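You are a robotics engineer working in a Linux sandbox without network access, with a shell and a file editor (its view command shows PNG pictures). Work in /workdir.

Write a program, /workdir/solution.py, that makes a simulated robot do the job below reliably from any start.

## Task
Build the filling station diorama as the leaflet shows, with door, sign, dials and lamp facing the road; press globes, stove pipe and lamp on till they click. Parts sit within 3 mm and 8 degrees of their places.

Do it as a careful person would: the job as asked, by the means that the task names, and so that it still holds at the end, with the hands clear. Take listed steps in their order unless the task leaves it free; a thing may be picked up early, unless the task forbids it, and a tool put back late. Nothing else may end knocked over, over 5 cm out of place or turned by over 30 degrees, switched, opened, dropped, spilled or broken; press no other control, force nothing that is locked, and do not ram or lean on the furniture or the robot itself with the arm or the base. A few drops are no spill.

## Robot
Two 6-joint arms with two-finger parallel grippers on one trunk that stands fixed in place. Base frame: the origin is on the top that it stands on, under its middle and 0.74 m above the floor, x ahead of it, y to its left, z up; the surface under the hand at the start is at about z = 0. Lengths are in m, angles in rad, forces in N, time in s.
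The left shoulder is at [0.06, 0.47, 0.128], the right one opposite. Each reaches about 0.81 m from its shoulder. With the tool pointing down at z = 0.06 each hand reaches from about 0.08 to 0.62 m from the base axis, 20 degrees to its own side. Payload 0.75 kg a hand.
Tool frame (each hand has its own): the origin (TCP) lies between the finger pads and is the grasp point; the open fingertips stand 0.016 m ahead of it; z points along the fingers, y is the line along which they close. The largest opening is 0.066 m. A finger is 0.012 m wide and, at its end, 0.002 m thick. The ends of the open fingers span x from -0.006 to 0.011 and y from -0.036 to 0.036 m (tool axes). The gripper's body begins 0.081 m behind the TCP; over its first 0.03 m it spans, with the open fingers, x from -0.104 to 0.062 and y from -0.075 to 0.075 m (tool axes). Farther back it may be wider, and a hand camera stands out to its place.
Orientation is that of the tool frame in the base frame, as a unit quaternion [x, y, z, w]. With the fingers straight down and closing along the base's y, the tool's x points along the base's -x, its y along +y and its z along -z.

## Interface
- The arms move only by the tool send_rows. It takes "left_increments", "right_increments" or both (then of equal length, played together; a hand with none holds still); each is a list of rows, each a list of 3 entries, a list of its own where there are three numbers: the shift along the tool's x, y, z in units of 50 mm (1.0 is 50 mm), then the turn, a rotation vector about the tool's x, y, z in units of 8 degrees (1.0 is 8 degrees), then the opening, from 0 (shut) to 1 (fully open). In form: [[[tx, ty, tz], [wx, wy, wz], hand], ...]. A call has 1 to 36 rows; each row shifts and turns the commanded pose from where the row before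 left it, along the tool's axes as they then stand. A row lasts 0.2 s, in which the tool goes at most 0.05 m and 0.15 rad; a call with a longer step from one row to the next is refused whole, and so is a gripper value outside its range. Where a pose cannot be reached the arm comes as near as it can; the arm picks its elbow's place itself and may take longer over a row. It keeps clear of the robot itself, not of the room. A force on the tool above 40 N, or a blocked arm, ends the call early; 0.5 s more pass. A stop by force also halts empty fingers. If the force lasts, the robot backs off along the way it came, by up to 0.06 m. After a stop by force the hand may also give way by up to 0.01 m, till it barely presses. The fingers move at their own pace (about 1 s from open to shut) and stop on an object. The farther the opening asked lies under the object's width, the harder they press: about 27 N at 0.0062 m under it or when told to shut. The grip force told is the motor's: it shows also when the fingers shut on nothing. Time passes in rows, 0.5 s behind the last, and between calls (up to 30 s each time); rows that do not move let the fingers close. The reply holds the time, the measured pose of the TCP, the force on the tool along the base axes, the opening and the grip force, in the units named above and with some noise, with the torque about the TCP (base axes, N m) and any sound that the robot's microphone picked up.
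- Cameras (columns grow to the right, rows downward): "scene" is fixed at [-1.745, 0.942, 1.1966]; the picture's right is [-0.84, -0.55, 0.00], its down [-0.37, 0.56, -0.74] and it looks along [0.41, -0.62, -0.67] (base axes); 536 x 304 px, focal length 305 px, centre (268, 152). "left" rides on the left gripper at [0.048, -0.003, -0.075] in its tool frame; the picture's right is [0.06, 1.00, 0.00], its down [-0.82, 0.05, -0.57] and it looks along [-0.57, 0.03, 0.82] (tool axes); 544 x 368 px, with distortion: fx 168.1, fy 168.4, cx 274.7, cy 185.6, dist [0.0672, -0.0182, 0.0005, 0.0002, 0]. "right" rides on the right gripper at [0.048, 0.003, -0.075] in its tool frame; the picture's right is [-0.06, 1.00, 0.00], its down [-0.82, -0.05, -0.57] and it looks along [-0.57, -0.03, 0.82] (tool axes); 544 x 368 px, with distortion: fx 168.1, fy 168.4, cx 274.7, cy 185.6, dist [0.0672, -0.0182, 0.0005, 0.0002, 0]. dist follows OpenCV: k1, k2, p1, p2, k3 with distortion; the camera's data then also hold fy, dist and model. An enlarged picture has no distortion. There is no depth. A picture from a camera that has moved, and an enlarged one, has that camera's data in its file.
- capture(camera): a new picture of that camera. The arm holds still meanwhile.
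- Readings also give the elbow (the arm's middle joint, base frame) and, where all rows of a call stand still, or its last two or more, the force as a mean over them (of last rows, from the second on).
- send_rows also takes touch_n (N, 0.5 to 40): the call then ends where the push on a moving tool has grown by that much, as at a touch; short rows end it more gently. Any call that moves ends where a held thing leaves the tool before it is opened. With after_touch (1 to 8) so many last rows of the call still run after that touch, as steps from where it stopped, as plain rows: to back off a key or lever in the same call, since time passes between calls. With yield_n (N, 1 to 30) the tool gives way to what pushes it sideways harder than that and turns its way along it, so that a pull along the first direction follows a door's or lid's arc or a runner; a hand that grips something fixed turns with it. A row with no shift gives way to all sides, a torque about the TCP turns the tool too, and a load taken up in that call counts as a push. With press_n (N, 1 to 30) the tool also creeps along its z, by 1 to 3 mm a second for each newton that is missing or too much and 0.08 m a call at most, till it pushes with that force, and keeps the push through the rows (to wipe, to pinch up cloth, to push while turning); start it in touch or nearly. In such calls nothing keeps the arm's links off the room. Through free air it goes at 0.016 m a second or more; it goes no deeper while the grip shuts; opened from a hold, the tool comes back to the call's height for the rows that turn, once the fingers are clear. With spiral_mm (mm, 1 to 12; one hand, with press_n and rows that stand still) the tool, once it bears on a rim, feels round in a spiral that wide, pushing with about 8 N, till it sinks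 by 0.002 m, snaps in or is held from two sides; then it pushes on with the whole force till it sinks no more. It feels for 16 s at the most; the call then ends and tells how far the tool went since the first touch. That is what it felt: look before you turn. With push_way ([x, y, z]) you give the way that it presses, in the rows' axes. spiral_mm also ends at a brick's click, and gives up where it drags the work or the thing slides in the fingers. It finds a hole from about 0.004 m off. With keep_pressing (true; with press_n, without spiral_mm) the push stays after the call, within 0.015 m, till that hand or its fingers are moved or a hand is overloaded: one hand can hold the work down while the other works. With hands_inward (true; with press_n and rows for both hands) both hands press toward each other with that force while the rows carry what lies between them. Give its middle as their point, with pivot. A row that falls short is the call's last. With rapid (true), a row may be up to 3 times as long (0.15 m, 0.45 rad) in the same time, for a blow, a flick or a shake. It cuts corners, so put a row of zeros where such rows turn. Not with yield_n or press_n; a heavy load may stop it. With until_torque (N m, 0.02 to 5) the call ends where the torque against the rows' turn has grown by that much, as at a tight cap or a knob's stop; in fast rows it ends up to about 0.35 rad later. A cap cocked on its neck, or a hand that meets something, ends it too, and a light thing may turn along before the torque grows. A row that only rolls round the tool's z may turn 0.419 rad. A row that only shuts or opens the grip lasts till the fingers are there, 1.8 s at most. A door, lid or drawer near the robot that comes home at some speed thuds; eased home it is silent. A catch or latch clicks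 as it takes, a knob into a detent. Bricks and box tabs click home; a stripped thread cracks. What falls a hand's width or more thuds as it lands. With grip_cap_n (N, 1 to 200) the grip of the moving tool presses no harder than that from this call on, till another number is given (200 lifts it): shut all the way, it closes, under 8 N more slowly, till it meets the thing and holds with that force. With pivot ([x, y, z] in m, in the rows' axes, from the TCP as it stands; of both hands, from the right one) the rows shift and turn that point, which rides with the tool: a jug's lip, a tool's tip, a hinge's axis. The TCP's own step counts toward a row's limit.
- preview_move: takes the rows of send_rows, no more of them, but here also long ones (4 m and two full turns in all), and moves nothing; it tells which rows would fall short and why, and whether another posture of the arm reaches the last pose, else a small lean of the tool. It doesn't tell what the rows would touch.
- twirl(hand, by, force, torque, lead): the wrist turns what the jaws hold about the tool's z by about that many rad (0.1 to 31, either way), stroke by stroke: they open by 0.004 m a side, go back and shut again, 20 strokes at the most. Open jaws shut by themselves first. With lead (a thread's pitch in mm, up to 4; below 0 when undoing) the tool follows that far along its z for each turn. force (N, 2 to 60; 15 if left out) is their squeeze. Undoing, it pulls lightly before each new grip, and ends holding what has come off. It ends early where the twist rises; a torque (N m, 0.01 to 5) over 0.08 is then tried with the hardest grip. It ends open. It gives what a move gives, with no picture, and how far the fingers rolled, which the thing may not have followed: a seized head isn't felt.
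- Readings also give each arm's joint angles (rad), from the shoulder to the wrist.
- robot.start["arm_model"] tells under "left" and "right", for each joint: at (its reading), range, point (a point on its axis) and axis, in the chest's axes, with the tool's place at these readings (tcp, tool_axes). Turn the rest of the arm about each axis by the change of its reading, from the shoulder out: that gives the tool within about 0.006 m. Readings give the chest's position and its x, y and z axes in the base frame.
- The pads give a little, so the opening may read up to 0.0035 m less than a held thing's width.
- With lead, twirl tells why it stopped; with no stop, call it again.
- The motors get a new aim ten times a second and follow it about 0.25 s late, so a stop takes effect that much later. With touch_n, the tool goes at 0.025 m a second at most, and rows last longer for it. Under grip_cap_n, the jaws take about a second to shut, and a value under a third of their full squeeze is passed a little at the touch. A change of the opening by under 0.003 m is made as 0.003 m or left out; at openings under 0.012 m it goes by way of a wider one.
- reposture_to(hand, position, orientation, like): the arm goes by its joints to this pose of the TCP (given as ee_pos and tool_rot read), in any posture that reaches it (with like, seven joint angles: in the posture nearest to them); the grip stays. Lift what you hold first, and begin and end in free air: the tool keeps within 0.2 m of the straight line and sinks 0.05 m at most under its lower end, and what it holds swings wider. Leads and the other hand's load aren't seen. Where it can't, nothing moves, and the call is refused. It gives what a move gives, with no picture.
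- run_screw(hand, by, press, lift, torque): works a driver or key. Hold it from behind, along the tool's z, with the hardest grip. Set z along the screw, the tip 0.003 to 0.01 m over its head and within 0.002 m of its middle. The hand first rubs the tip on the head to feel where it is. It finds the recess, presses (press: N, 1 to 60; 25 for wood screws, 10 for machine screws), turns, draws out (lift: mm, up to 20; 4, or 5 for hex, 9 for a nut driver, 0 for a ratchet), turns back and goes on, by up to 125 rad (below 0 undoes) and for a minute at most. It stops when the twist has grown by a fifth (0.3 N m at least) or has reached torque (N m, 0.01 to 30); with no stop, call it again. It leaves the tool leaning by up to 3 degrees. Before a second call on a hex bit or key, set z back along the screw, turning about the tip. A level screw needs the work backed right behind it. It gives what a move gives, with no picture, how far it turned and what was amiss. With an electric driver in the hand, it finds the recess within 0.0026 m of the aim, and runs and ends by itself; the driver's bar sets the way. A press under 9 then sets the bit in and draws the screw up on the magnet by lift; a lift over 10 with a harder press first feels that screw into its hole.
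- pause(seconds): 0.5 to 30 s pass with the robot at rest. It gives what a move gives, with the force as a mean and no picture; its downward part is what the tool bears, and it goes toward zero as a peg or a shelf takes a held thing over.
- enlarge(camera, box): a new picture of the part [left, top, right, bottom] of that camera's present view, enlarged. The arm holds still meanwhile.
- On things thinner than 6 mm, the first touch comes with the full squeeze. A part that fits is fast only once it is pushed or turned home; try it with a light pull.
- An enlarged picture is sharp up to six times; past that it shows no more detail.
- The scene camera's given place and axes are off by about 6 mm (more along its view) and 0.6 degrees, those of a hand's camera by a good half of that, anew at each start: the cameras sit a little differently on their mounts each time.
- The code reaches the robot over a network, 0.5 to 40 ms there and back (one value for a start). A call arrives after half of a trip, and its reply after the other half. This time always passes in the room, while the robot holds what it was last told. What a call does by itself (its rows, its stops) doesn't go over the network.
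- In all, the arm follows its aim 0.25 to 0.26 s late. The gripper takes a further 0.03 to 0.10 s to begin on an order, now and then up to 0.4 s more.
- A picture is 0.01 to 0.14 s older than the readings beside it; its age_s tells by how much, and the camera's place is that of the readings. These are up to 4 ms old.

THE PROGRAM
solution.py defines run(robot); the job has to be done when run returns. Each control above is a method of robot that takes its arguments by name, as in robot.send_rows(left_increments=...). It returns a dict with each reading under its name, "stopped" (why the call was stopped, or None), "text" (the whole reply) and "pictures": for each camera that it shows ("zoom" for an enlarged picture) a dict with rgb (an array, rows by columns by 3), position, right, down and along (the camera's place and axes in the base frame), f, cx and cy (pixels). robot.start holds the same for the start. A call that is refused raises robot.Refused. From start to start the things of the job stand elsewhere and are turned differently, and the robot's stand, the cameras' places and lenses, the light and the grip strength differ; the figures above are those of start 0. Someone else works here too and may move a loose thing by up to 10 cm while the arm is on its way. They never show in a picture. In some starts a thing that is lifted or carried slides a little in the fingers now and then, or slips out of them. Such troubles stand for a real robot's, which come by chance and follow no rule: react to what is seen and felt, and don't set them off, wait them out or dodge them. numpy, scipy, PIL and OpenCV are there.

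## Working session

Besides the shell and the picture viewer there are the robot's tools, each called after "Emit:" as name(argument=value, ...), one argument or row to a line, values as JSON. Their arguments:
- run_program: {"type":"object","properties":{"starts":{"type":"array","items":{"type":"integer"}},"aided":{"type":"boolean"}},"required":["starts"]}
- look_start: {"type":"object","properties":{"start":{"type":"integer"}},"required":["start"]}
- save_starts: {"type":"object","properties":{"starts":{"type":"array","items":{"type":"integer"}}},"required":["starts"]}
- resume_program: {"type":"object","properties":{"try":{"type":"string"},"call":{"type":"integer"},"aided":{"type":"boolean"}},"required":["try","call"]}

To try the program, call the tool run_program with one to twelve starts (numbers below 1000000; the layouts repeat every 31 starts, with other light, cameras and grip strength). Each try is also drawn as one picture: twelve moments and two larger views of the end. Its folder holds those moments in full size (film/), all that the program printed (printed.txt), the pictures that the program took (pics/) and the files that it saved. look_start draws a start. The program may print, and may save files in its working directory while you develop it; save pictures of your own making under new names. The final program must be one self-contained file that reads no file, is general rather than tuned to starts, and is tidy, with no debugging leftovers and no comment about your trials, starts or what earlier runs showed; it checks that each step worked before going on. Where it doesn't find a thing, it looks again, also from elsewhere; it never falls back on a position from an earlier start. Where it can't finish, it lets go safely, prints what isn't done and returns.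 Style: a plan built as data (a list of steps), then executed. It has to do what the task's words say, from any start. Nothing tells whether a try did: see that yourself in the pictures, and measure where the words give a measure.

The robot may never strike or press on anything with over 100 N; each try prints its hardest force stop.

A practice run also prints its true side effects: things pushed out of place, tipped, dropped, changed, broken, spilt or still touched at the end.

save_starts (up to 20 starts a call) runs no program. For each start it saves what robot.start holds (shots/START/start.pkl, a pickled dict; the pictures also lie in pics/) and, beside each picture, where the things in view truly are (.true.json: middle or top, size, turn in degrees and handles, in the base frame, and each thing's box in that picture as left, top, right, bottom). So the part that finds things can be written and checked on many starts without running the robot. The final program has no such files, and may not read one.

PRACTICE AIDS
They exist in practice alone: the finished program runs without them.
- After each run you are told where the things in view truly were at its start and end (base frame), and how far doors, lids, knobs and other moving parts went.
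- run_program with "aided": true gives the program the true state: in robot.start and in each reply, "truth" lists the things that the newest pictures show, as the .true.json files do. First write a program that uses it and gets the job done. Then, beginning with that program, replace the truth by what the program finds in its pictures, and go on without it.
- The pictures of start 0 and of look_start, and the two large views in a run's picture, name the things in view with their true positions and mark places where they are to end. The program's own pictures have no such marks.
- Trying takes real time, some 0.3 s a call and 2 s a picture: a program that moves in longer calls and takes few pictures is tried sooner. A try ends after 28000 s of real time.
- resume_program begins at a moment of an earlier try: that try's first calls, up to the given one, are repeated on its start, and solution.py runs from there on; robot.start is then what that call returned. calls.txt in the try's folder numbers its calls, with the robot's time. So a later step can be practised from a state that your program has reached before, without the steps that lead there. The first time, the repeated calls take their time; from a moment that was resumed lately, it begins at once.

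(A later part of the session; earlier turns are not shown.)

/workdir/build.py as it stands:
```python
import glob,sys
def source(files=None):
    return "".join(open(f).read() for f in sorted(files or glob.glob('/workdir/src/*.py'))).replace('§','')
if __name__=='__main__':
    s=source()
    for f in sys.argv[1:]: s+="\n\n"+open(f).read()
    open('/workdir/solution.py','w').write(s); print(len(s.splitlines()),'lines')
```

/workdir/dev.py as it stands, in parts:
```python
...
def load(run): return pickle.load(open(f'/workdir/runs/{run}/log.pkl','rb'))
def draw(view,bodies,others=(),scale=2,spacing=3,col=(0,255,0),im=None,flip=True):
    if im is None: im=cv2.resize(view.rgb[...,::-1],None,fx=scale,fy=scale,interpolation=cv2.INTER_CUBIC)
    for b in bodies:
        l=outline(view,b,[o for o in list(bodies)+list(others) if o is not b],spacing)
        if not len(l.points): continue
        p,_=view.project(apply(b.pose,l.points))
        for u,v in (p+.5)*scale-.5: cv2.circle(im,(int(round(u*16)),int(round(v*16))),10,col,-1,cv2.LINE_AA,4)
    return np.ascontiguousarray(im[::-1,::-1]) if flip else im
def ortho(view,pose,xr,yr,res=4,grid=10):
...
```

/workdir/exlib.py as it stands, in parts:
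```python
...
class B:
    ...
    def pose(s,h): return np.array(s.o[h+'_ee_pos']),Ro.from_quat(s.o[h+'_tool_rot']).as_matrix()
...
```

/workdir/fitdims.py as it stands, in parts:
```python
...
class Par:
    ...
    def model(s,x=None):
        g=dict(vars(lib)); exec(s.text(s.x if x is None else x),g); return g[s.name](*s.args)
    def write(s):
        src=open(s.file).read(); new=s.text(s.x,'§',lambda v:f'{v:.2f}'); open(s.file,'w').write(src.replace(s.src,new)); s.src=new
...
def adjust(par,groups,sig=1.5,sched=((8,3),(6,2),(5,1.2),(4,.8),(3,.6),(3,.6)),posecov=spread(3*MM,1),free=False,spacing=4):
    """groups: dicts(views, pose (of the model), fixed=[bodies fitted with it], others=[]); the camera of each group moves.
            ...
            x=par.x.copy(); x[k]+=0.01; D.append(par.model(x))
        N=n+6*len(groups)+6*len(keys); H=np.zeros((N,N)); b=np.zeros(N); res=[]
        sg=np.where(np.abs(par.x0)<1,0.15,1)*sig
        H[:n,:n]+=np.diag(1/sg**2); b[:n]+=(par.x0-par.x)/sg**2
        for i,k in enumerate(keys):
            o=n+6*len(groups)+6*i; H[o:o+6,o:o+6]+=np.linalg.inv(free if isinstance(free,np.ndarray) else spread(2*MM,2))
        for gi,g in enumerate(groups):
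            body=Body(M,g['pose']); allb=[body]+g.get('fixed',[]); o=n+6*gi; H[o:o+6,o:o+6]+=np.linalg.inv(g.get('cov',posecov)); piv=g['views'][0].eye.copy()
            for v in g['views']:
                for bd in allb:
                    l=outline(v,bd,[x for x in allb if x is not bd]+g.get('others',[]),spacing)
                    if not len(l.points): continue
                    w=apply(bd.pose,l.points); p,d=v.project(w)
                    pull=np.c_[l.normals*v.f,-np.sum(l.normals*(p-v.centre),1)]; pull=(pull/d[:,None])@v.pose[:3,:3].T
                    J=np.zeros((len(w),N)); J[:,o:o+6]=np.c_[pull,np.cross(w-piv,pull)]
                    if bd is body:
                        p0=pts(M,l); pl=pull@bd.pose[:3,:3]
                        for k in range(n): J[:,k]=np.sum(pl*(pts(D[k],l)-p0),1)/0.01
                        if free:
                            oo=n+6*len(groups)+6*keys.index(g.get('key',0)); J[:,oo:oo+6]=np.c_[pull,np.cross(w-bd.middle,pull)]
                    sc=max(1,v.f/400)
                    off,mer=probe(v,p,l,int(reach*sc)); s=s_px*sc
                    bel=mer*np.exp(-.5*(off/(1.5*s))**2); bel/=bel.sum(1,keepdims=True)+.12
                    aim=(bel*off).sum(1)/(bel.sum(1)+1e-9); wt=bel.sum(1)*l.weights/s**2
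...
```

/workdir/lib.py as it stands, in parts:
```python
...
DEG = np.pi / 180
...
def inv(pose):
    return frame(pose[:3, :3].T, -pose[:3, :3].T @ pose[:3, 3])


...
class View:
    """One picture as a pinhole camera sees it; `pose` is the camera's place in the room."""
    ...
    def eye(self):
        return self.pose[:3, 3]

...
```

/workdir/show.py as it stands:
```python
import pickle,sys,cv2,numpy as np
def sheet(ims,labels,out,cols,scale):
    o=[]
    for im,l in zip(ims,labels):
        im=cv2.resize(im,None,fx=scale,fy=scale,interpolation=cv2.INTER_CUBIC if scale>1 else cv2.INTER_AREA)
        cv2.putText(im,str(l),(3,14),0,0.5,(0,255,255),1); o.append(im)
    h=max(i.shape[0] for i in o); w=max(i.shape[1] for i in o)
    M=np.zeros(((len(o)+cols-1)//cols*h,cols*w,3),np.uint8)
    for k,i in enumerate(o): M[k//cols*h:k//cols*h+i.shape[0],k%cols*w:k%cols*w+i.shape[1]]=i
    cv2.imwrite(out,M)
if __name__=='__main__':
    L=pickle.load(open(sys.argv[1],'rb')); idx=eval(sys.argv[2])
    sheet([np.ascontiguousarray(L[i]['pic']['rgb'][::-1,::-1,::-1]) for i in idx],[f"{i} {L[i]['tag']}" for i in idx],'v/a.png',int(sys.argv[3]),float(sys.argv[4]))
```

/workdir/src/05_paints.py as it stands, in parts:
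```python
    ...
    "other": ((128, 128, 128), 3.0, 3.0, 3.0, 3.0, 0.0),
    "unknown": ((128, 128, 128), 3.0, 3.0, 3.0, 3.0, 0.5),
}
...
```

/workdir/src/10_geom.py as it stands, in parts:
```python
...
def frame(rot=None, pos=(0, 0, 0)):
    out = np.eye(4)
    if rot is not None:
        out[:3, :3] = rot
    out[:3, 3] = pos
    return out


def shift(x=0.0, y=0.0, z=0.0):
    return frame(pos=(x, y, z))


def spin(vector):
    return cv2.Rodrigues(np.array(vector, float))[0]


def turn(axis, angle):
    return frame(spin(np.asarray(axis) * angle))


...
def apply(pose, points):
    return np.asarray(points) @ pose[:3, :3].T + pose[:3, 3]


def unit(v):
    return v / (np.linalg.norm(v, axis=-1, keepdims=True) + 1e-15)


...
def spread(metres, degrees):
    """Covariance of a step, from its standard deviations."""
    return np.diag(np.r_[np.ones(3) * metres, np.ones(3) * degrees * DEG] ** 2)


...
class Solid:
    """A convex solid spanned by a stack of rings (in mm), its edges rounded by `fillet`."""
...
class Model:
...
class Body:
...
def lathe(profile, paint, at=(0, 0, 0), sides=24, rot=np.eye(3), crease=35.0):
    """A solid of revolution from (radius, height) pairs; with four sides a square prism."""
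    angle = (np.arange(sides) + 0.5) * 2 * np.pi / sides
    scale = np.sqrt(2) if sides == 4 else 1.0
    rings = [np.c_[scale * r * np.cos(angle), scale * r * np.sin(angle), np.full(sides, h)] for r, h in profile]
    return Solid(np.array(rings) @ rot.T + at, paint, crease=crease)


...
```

View /workdir/v/a.png

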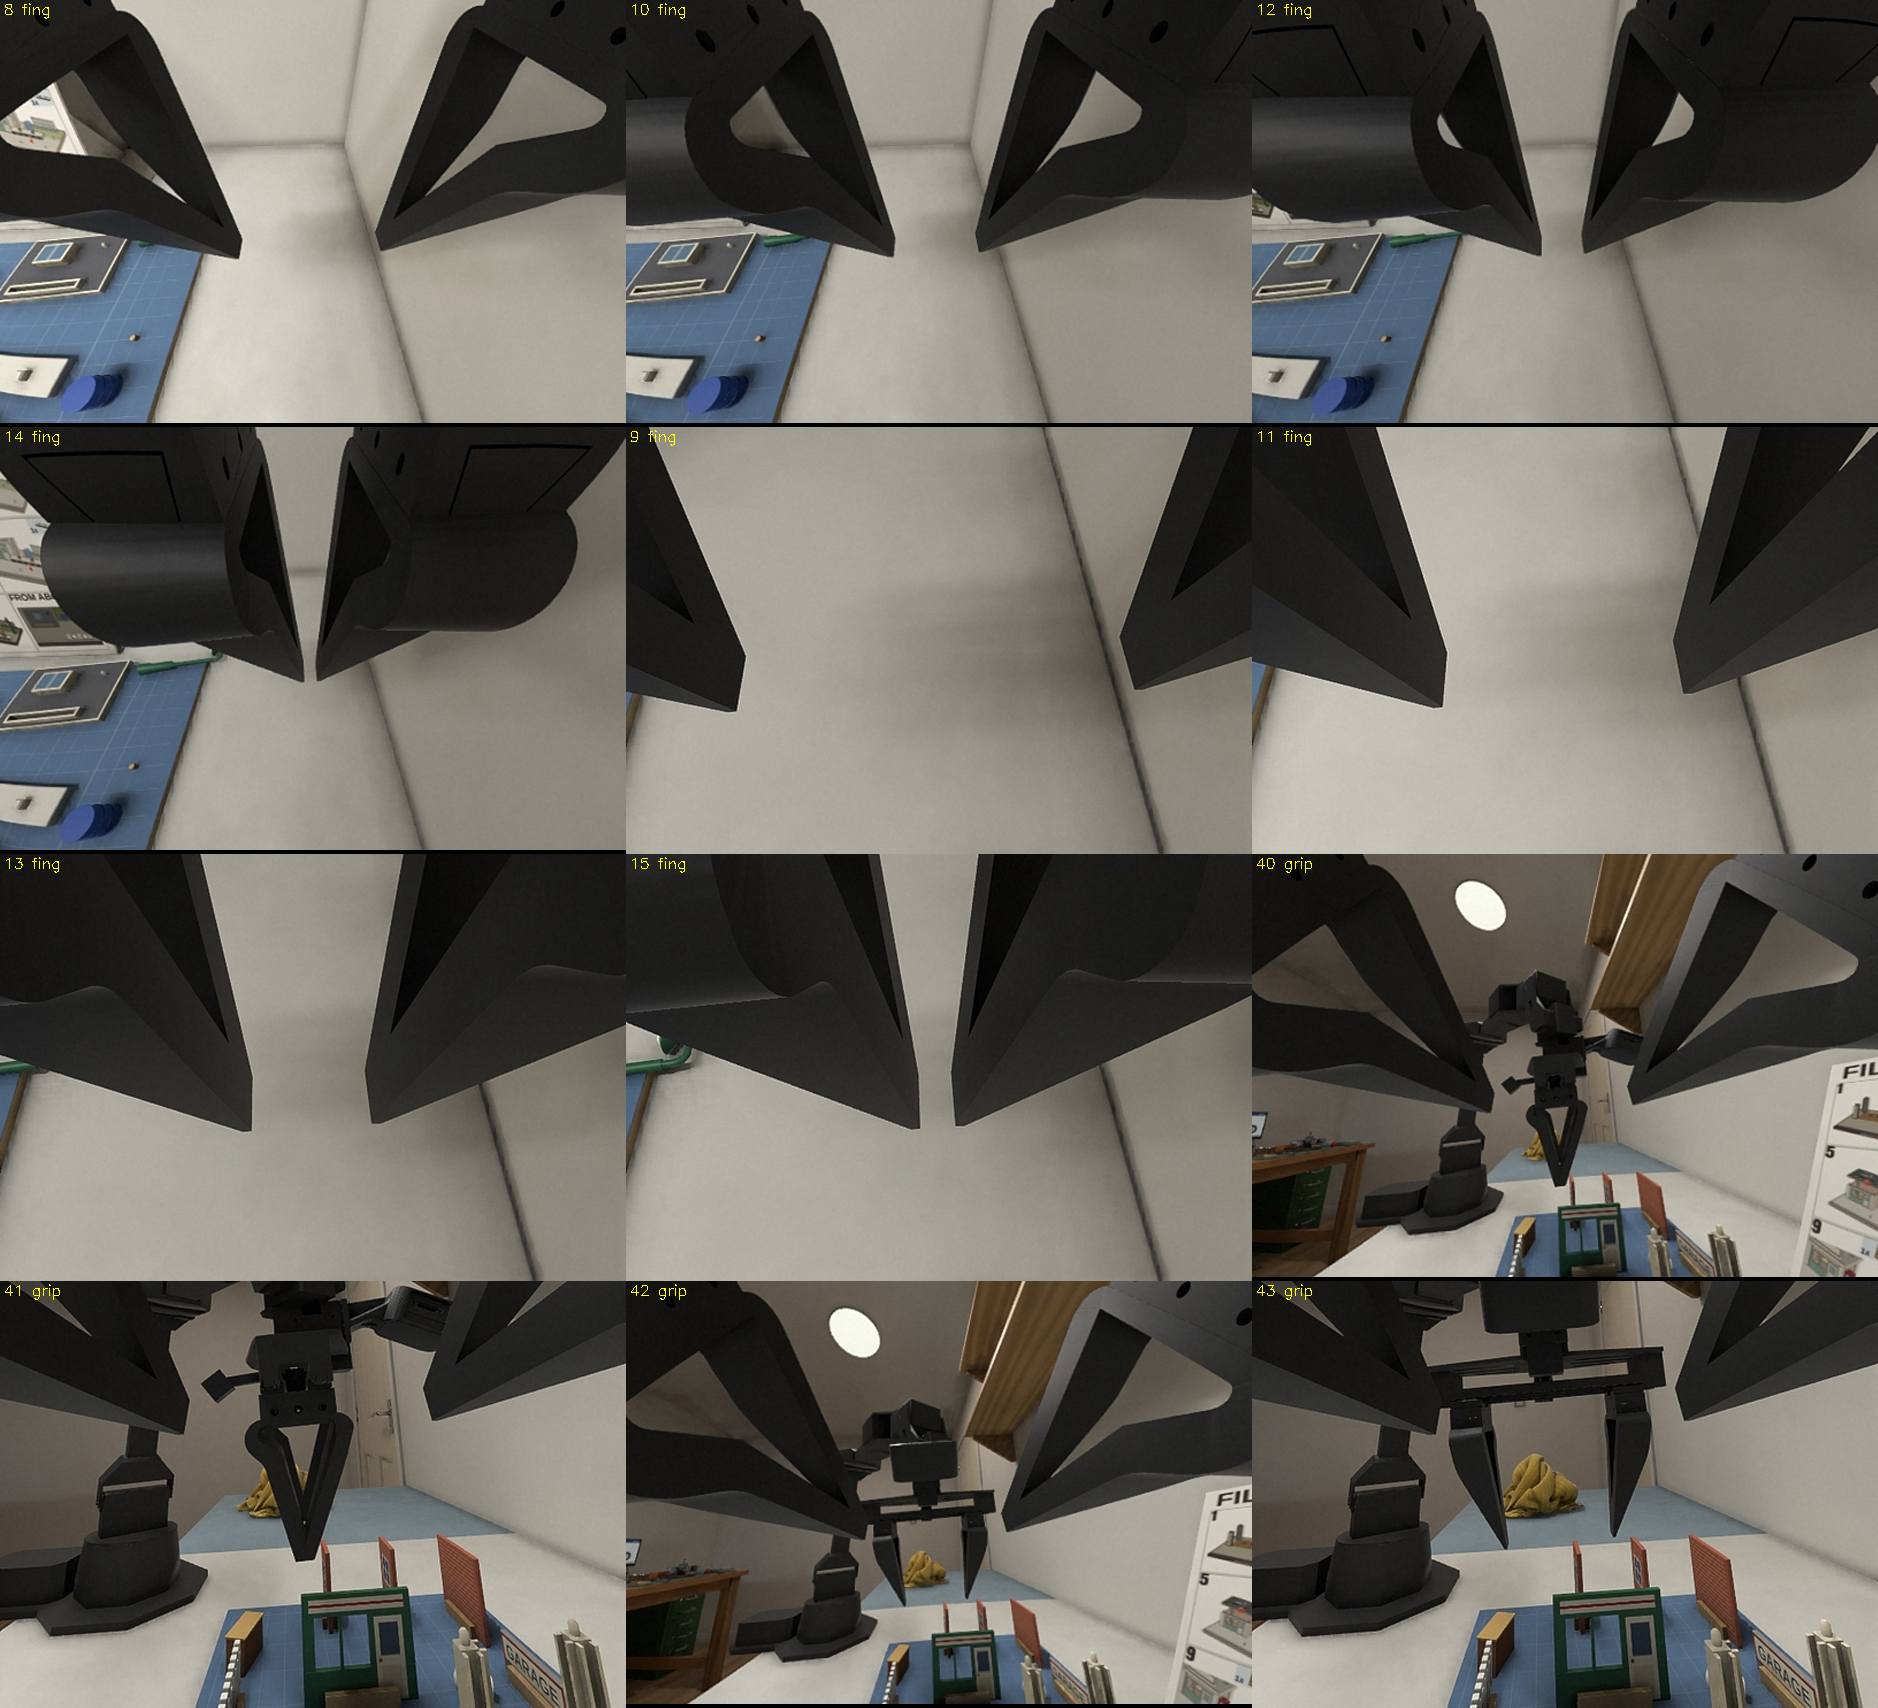

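```bash
cd /workdir; cat > t4.py <<'E'
from dev import *
L=load('009_start17')
def tp(e):
    h=e['h']; return frame(Rotation.from_quat(e['o'][h+'_tool_rot']).as_matrix(),e['o'][h+'_ee_pos'])
for i in(8,10,12,14): print(L[i]['o']['right_finger_gap'],(inv(tp(L[i]))@View(L[i]['pic']).pose)[:3].ravel())
def ray(i,u,v):
    p=L[i]['pic']; H,W=p['rgb'].shape[:2]; u=W-u/1.15; v=H-v/1.15
    K=np.array([[p['f'],0,p['cx']],[0,p.get('fy',p['f']),p['cy']],[0,0,1]])
    x=cv2.undistortPoints(np.array([[[u,v]]],float),K,np.array(p.get('dist',[0.]*5),float))[0,0]
    T=inv(tp(L[i]))@View(p).pose
    return T[:3,3],unit(T[:3,:3]@np.r_[x,1])
def tri(name,side,obs):
    A=np.zeros((3,3));b=np.zeros(3)
    for i,u,v in obs:
        o,d=ray(i,u,v); o=o-side*Y*L[i]['o']['right_finger_gap']/2; M=np.eye(3)-np.outer(d,d); A+=M;b+=M@o
    print(name,np.linalg.solve(A,b)*1000)
tri('A',1,[(9,110,284),(11,190,279),(13,251,276),(15,293,274)])
tri('B',1,[(9,119,229),(11,195,225),(13,252,222),(15,292,221)])
tri('A2',-1,[(9,510,262),(11,433,266),(13,372,269),(15,330,272)])
tri('B2',-1,[(9,494,209),(11,421,214),(13,365,217),(15,325,218)])
tri('apex',1,[(9,68,197),(11,159,190),(13,228,187),(15,277,184)])
tri('wintop',1,[(8,126,33),(10,187,36),(12,231,35),(14,262,36)])
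tri('wintop2',-1,[(8,474,28),(10,419,31),(12,377,32),(14,349,34)])
tri('sh',1,[(8,160,30),(10,207,25),(12,241,25),(14,268,27)])
tri('kink',1,[(8,110,211),(10,184,206),(12,237,204),(14,272,202)])
# side views of the other hand
for i in (41,43):
    e=L[i]; T=frame(Rotation.from_quat(e['o']['left_tool_rot']).as_matrix(),e['o']['left_ee_pos']); v=View(e['pic'])
    P=T@(shift(y=0)@turn(X,90*DEG) if i==41 else turn(Y,90*DEG)@turn(Z,90*DEG))
    if i==41:
        s=np.sign(apply(inv(T),v.eye)[1]); P=T@shift(y=s*.036)@turn(X,-90*DEG)
    else: P=T@turn(Y,-90*DEG)@turn(Z,90*DEG)
    print(P[:3,:3].T@T[:3,:3])
    cv2.imwrite(f'v/o{i}.png',np.clip(ortho(v,P,(-130,130),(-40,200),3.5)*1.8,0,255).astype(np.uint8))
sheet([cv2.imread('v/o41.png'),cv2.imread('v/o43.png')],[41,43],'v/a.png',2,1)
E
python t4.py
```

```text
0.066 [-0.0604 -0.8177 -0.5725  0.048   0.9982 -0.0493 -0.0349  0.0033  0.0003 -0.5736  0.8191 -0.0752]
0.04 [-0.0603 -0.8177 -0.5725  0.0478  0.9982 -0.0495 -0.0345  0.0031 -0.0001 -0.5735  0.8192 -0.0748]
0.02 [-0.0603 -0.8173 -0.573   0.0479  0.9982 -0.0495 -0.0346  0.0031 -0.0001 -0.574   0.8188 -0.0748]
0.006 [-0.0603 -0.817  -0.5735  0.0479  0.9982 -0.0494 -0.0347  0.0032  0.     -0.5745  0.8185 -0.0748]
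A [12.9104  0.6811 11.6231]
B [ 3.2034  0.4381 11.3368]
A2 [13.4198  0.7233 10.5827]
B2 [ 3.41    0.737  11.0717]
apex [ 6.4955  2.3552 -6.3143]
wintop [-12.966    7.6882 -59.6654]
wintop2 [-12.9171  -6.629  -59.6806]
sh [-28.7876   7.6742 -57.455 ]
kink [ 23.9975   6.2008 -43.8805]
[[ 1. -0. -0.]
 [-0.  0. -1.]
 [-0.  1.  0.]]
[[-0.  1.  0.]
 [-0.  0. -1.]
 [-1.  0.  0.]]
```

View /workdir/v/a.png

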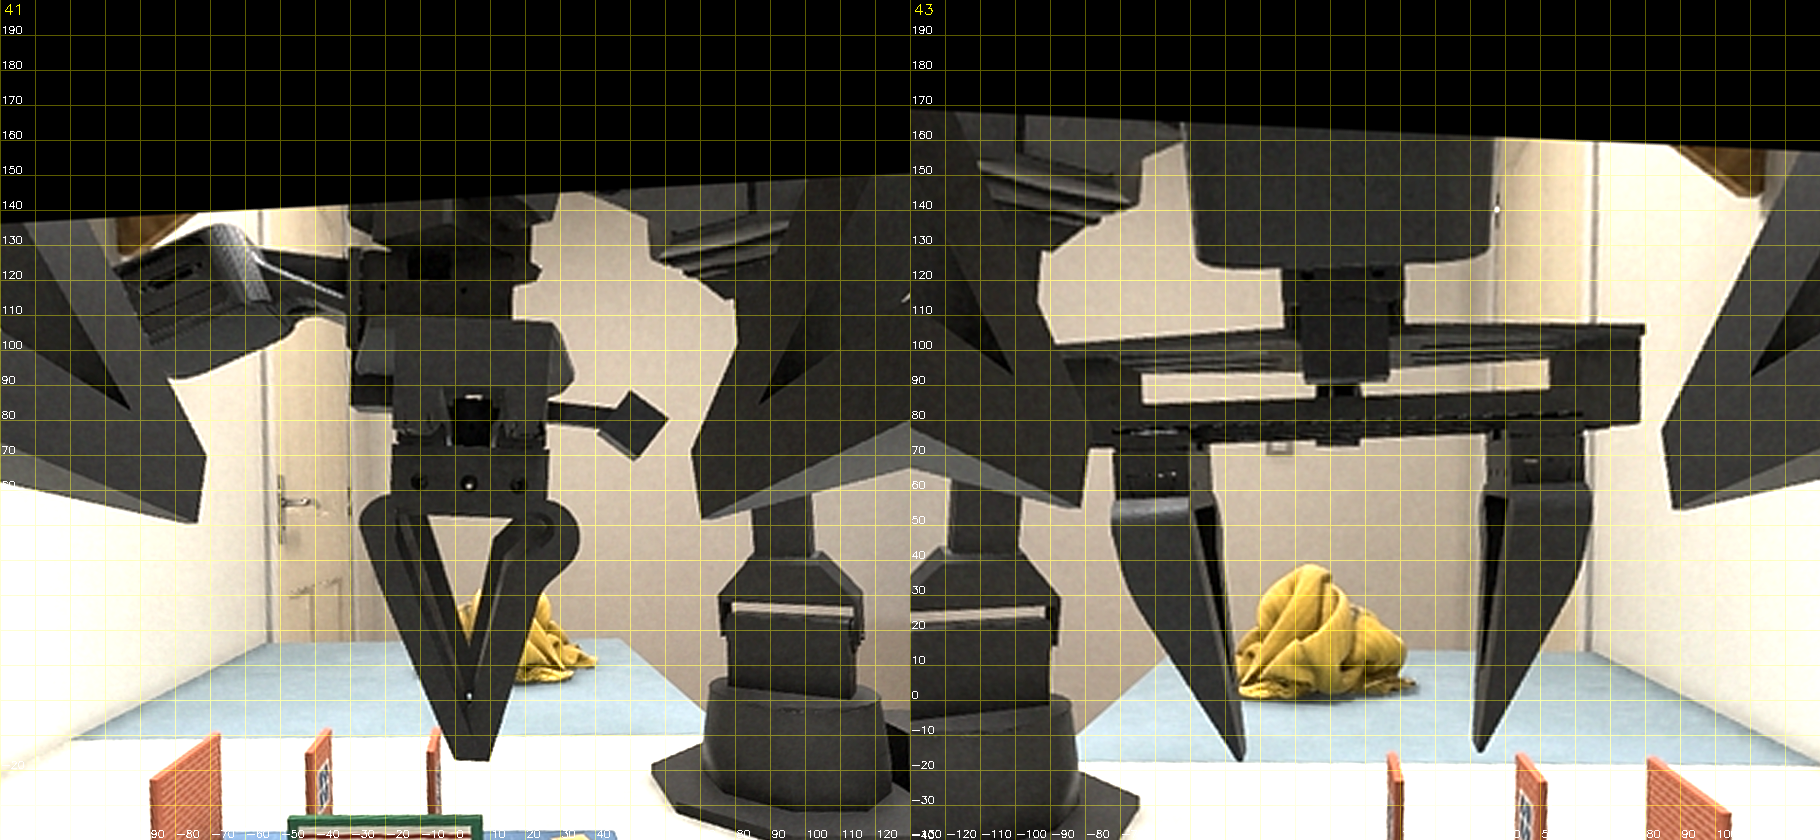

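```bash
cd /workdir; python - <<'E'
s=open('fitdims.py').read()
s=s.replace("""            for v in g['views']:
                for bd in allb:""","""            for v in g['views']:
                own=[Body(M,p) for p in v.poses] if hasattr(v,'poses') else [body]; allb=own+g.get('fixed',[])
                for bd in allb:""").replace("if bd is body:","if bd in own:")
open('fitdims.py','w').write(s)
E
cat >> src/20_models.py <<'E'


def finger_model():
    """One finger in the tool's frame, shut."""
    spans = [(16, -2.5, 7.5, 0.3§, 2§), (-25, -19§, 20§, 3.5§, 24§), (-52, -29§, 27§, 5.5§, 29§)]
    blade = Solid([[(a, c, z), (b, c, z), (b, d, z), (a, d, z)] for z, a, b, c, d in spans], "hand")
    knuckle = lathe([(11§, 6.5), (11§, 29§)], "hand", (22§, 0, -47§), rot=spin(-X * np.pi / 2))
    return Model([blade, knuckle, box((-21, 26), (7, 34), (-76, -52), "hand")])
E
cat > t5.py <<'E'
from fitdims import *
L=load('009_start17')
def tp(e):
    h=e['h']; return frame(Rotation.from_quat(e['o'][h+'_tool_rot']).as_matrix(),e['o'][h+'_ee_pos'])
MIR=np.diag([1.,-1,1,1])
par=Par('finger_model'); F=par.model(); G=[]
for idx in(range(0,8),range(8,16)):
    vs=[]
    for i in idx:
        v=View(L[i]['pic']); v.pose=inv(tp(L[i]))@v.pose; g=L[i]['o'][L[i]['h']+'_finger_gap']
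        if vs: v.pose=vs[0].pose.copy()
        v.poses=[shift(y=g/2),MIR@shift(y=g/2)]; vs.append(v)
    T0=vs[0].pose.copy()
    f=fit(vs[:1],[Body(F,p) for p in vs[0].poses],[],vs[0].eye.copy(),spread(4*MM,.5))
    for v in vs: v.pose=inv(f.move)@v.pose
    G.append(dict(views=vs,pose=np.eye(4),T0=T0,cov=spread(2*MM,.1)))
adjust(par,G,sig=2,sched=((20,8),(14,5),(10,3),(6,2),(5,1.2),(4,.8),(3,.6)))
for g in G: print(gap(g['views'][0].pose,g['T0'],g['T0'][:3,3])*np.r_[[1000]*3,[57.3]*3])
F=par.model(); par.write()
sheet([draw(v,[Body(F,p) for p in v.poses],[],1.15,5) for v in G[1]['views']+G[0]['views'][:4]],range(12),'v/a.png',3,1)
E
python t5.py
```

```text
rms 8.289 found 0.63 4614
rms 5.778 found 0.51 2911
rms 3.74 found 0.44 3840
rms 2.526 found 0.35 3440
rms 1.687 found 0.23 2747
rms 1.302 found 0.18 3853
rms 1.048 found 0.14 3658
def finger_model():
    """One finger in the tool's frame, shut."""
    spans = [(16, -2.5, 7.5, 0.05, 3.25±0.4), (-25, -19.36±1.7, 20.32±0.1, 4.21±0.4, 24.86±0.7), (-52, -28.14±0.3, 26.50, 5.56, 29.60±1.6)]
    blade = Solid([[(a, c, z), (b, c, z), (b, d, z), (a, d, z)] for z, a, b, c, d in spans], "hand")
    knuckle = lathe([(9.57, 6.5), (8.45, 30.55±0.1)], "hand", (20.77, 0, -47.68), rot=spin(-X * np.pi / 2))
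    return Model([blade, knuckle, box((-21, 26), (7, 34), (-76, -52), "hand")])

[-0.9179 -2.3806  2.5091 -1.0114 -0.8184 -1.0128]
[-3.1991 -4.2757  1.4935 -1.5002 -0.0001 -0.1364]
```

View /workdir/v/a.png

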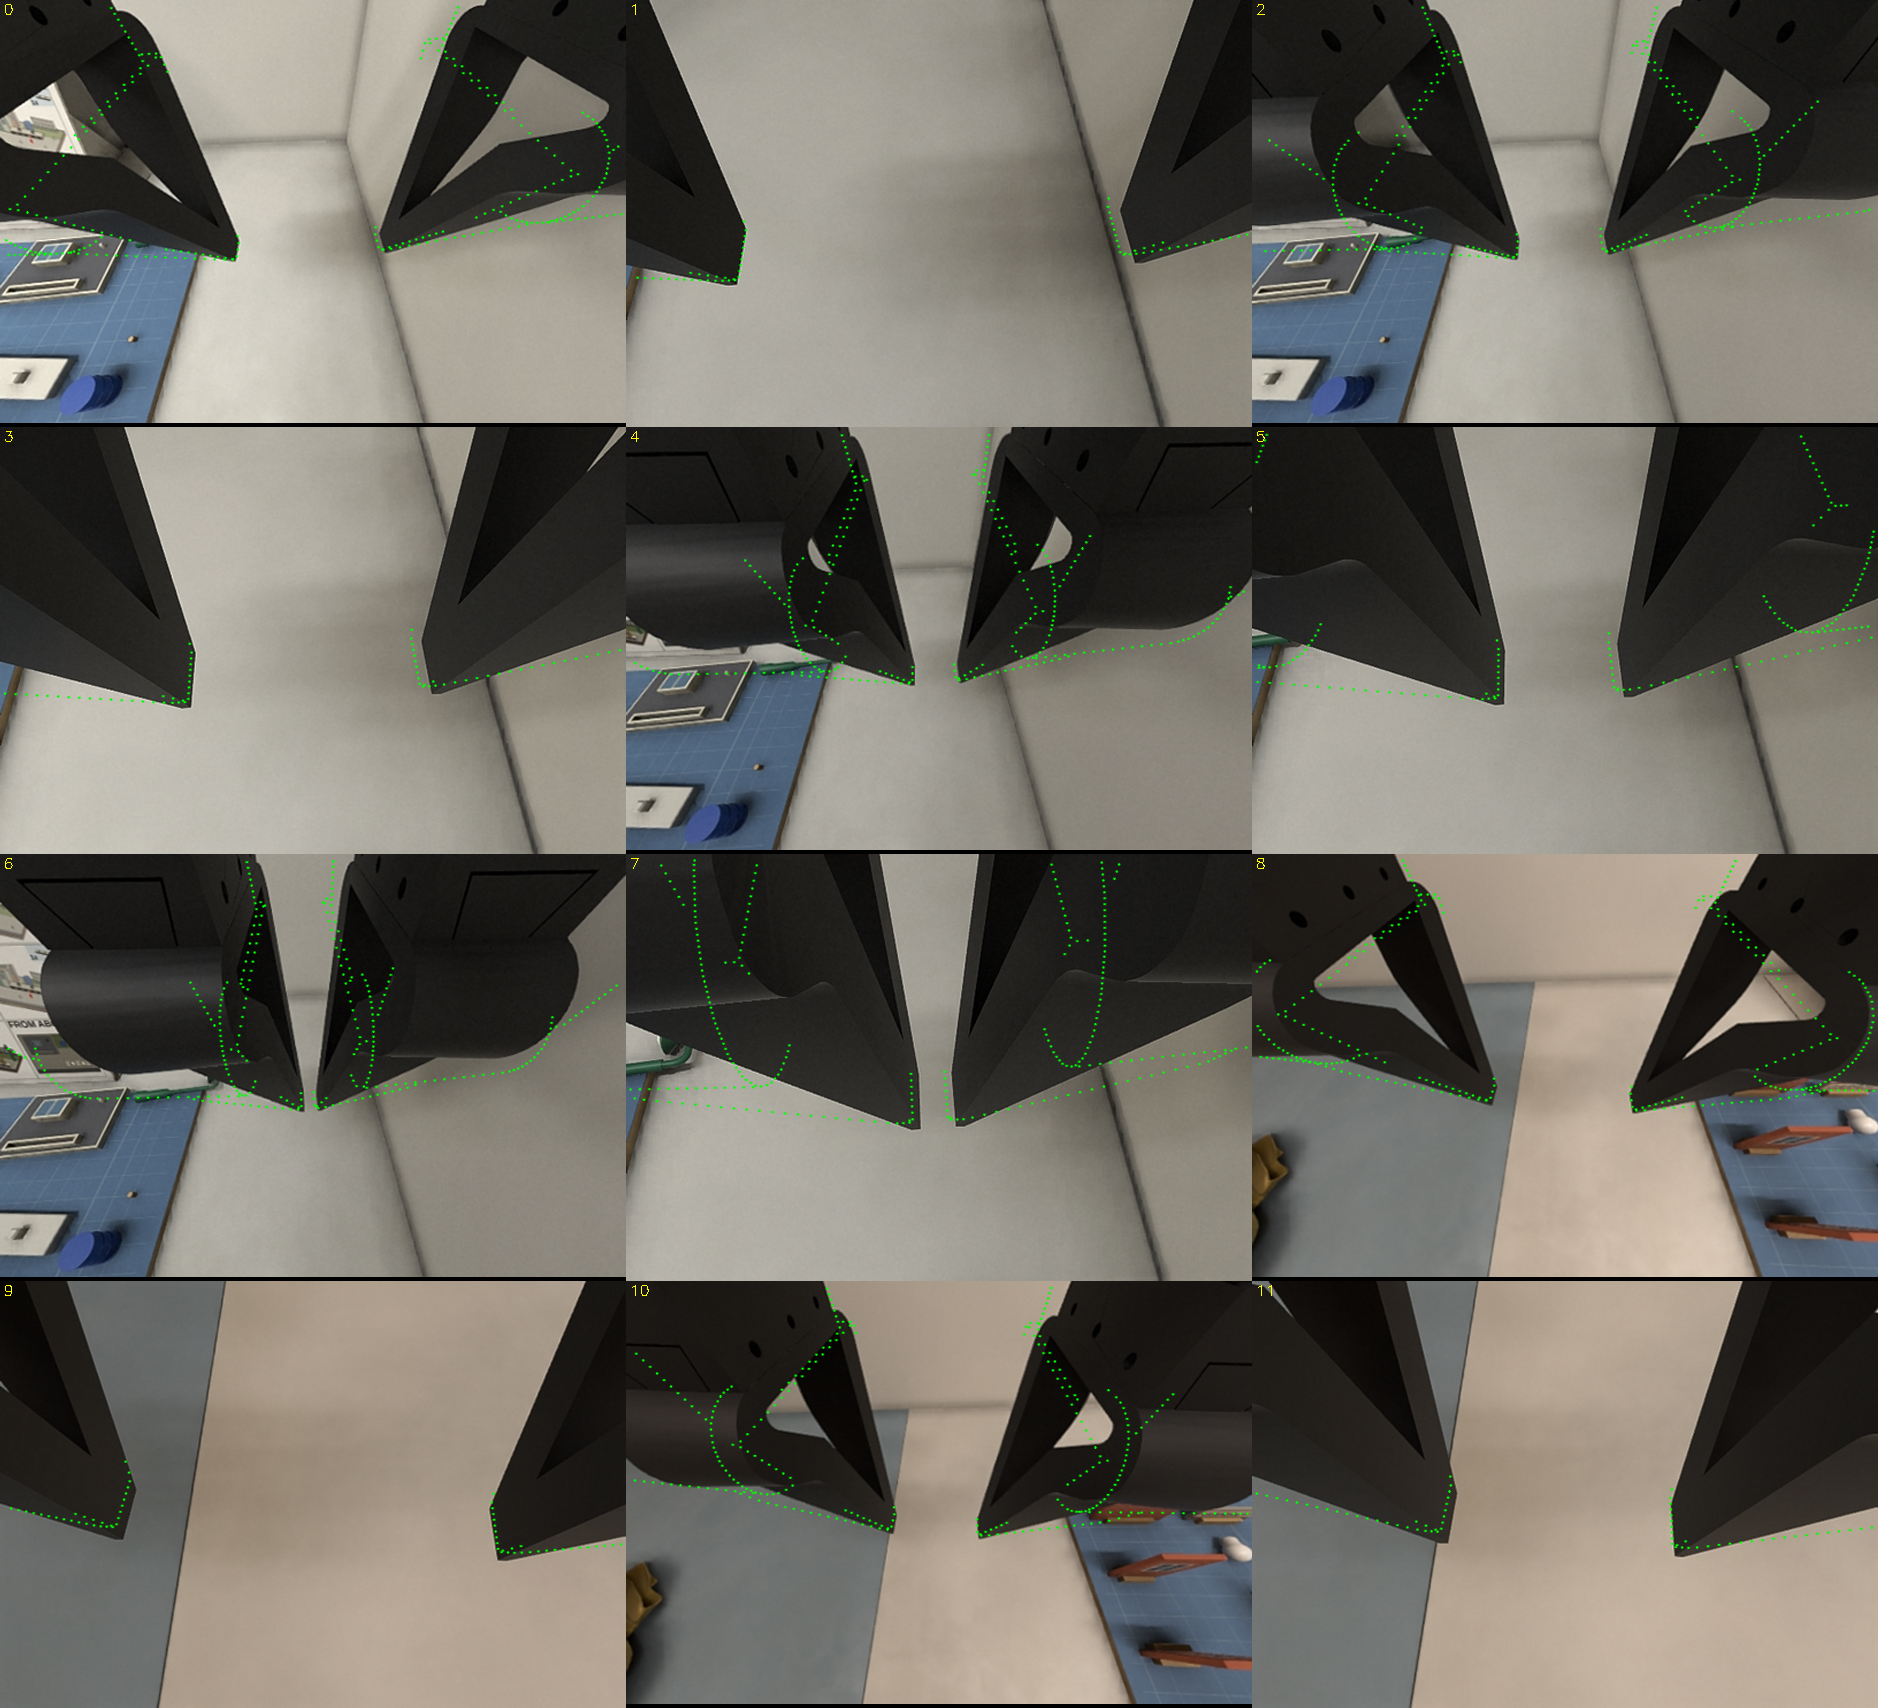

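```bash
cd /workdir; python - <<'E'
s=open('src/20_models.py').read()
s=s[:s.index('def finger_model')]+'''def finger_model():
    """One finger in the tool's frame, shut."""
    far, near, lean, inner = 0.41§, 0.22§, 0.09§, 0.6§
    rings = []
    for back, thick in ((0, 2§), (42, 23§), (70, 29)):
        x0, x1, y0 = -2.5 - far * back, 7.5 + near * back, inner + lean * back
        rings.append([(x, y, 16 - back) for x, y in ((x0, y0), (x1, y0), (x1, thick), (x0, thick))])
    r = 11§
    knuckle = lathe([(r, 7), (r, 29§)], "hand", (18§, 0, -49§), rot=spin(-X * np.pi / 2))
    return Model([Solid(rings, "hand"), knuckle, box((-26§, 22), (8§, 34), (-76, -52), "hand")])
'''
open('src/20_models.py','w').write(s)
s=open('t5.py').read()
s=s.replace("    f=fit(vs[:1]","    if idx[0]==8:\n        for v in vs: v.pose=shift(-.0057,0,.0047)@v.pose\n    f=fit(vs[:2]").replace("spread(4*MM,.5)","spread(4*MM if idx[0]==0 else .1*MM,.1)").replace("spread(2*MM,.1)","spread(2*MM,.01)")
open('t5.py','w').write(s)
s=open('src/05_paints.py').read()
s=s.replace('"unknown": ((128, 128, 128), 3.0, 3.0, 3.0, 3.0, 0.5)','"unknown": ((128, 128, 128), 3.0, 3.0, 3.0, 3.0, 0.8)')
open('src/05_paints.py','w').write(s)
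E
python t5.py
```

```text
rms 6.105 found 0.72 4349
rms 3.719 found 0.7 4201
rms 2.497 found 0.63 4149
rms 1.718 found 0.58 4211
rms 1.184 found 0.53 4159
rms 0.874 found 0.49 4141
rms 0.71 found 0.45 4280
def finger_model():
    """One finger in the tool's frame, shut."""
    far, near, lean, inner = 0.39, 0.19, 0.11, -0.21
    rings = []
    for back, thick in ((0, 1.44), (42, 21.23), (70, 29)):
        x0, x1, y0 = -2.5 - far * back, 7.5 + near * back, inner + lean * back
        rings.append([(x, y, 16 - back) for x, y in ((x0, y0), (x1, y0), (x1, thick), (x0, thick))])
    r = 9.91
    knuckle = lathe([(r, 7), (r, 30.59)], "hand", (16.80, 0, -49.47), rot=spin(-X * np.pi / 2))
    return Model([Solid(rings, "hand"), knuckle, box((-21.62±0.2, 22), (8.11, 34), (-76, -52), "hand")])

[-3.3756  0.9784  0.4307  0.0446 -0.0314  0.0386]
[-5.9061 -0.4473  4.7938  0.0678  0.1657 -0.0145]
```

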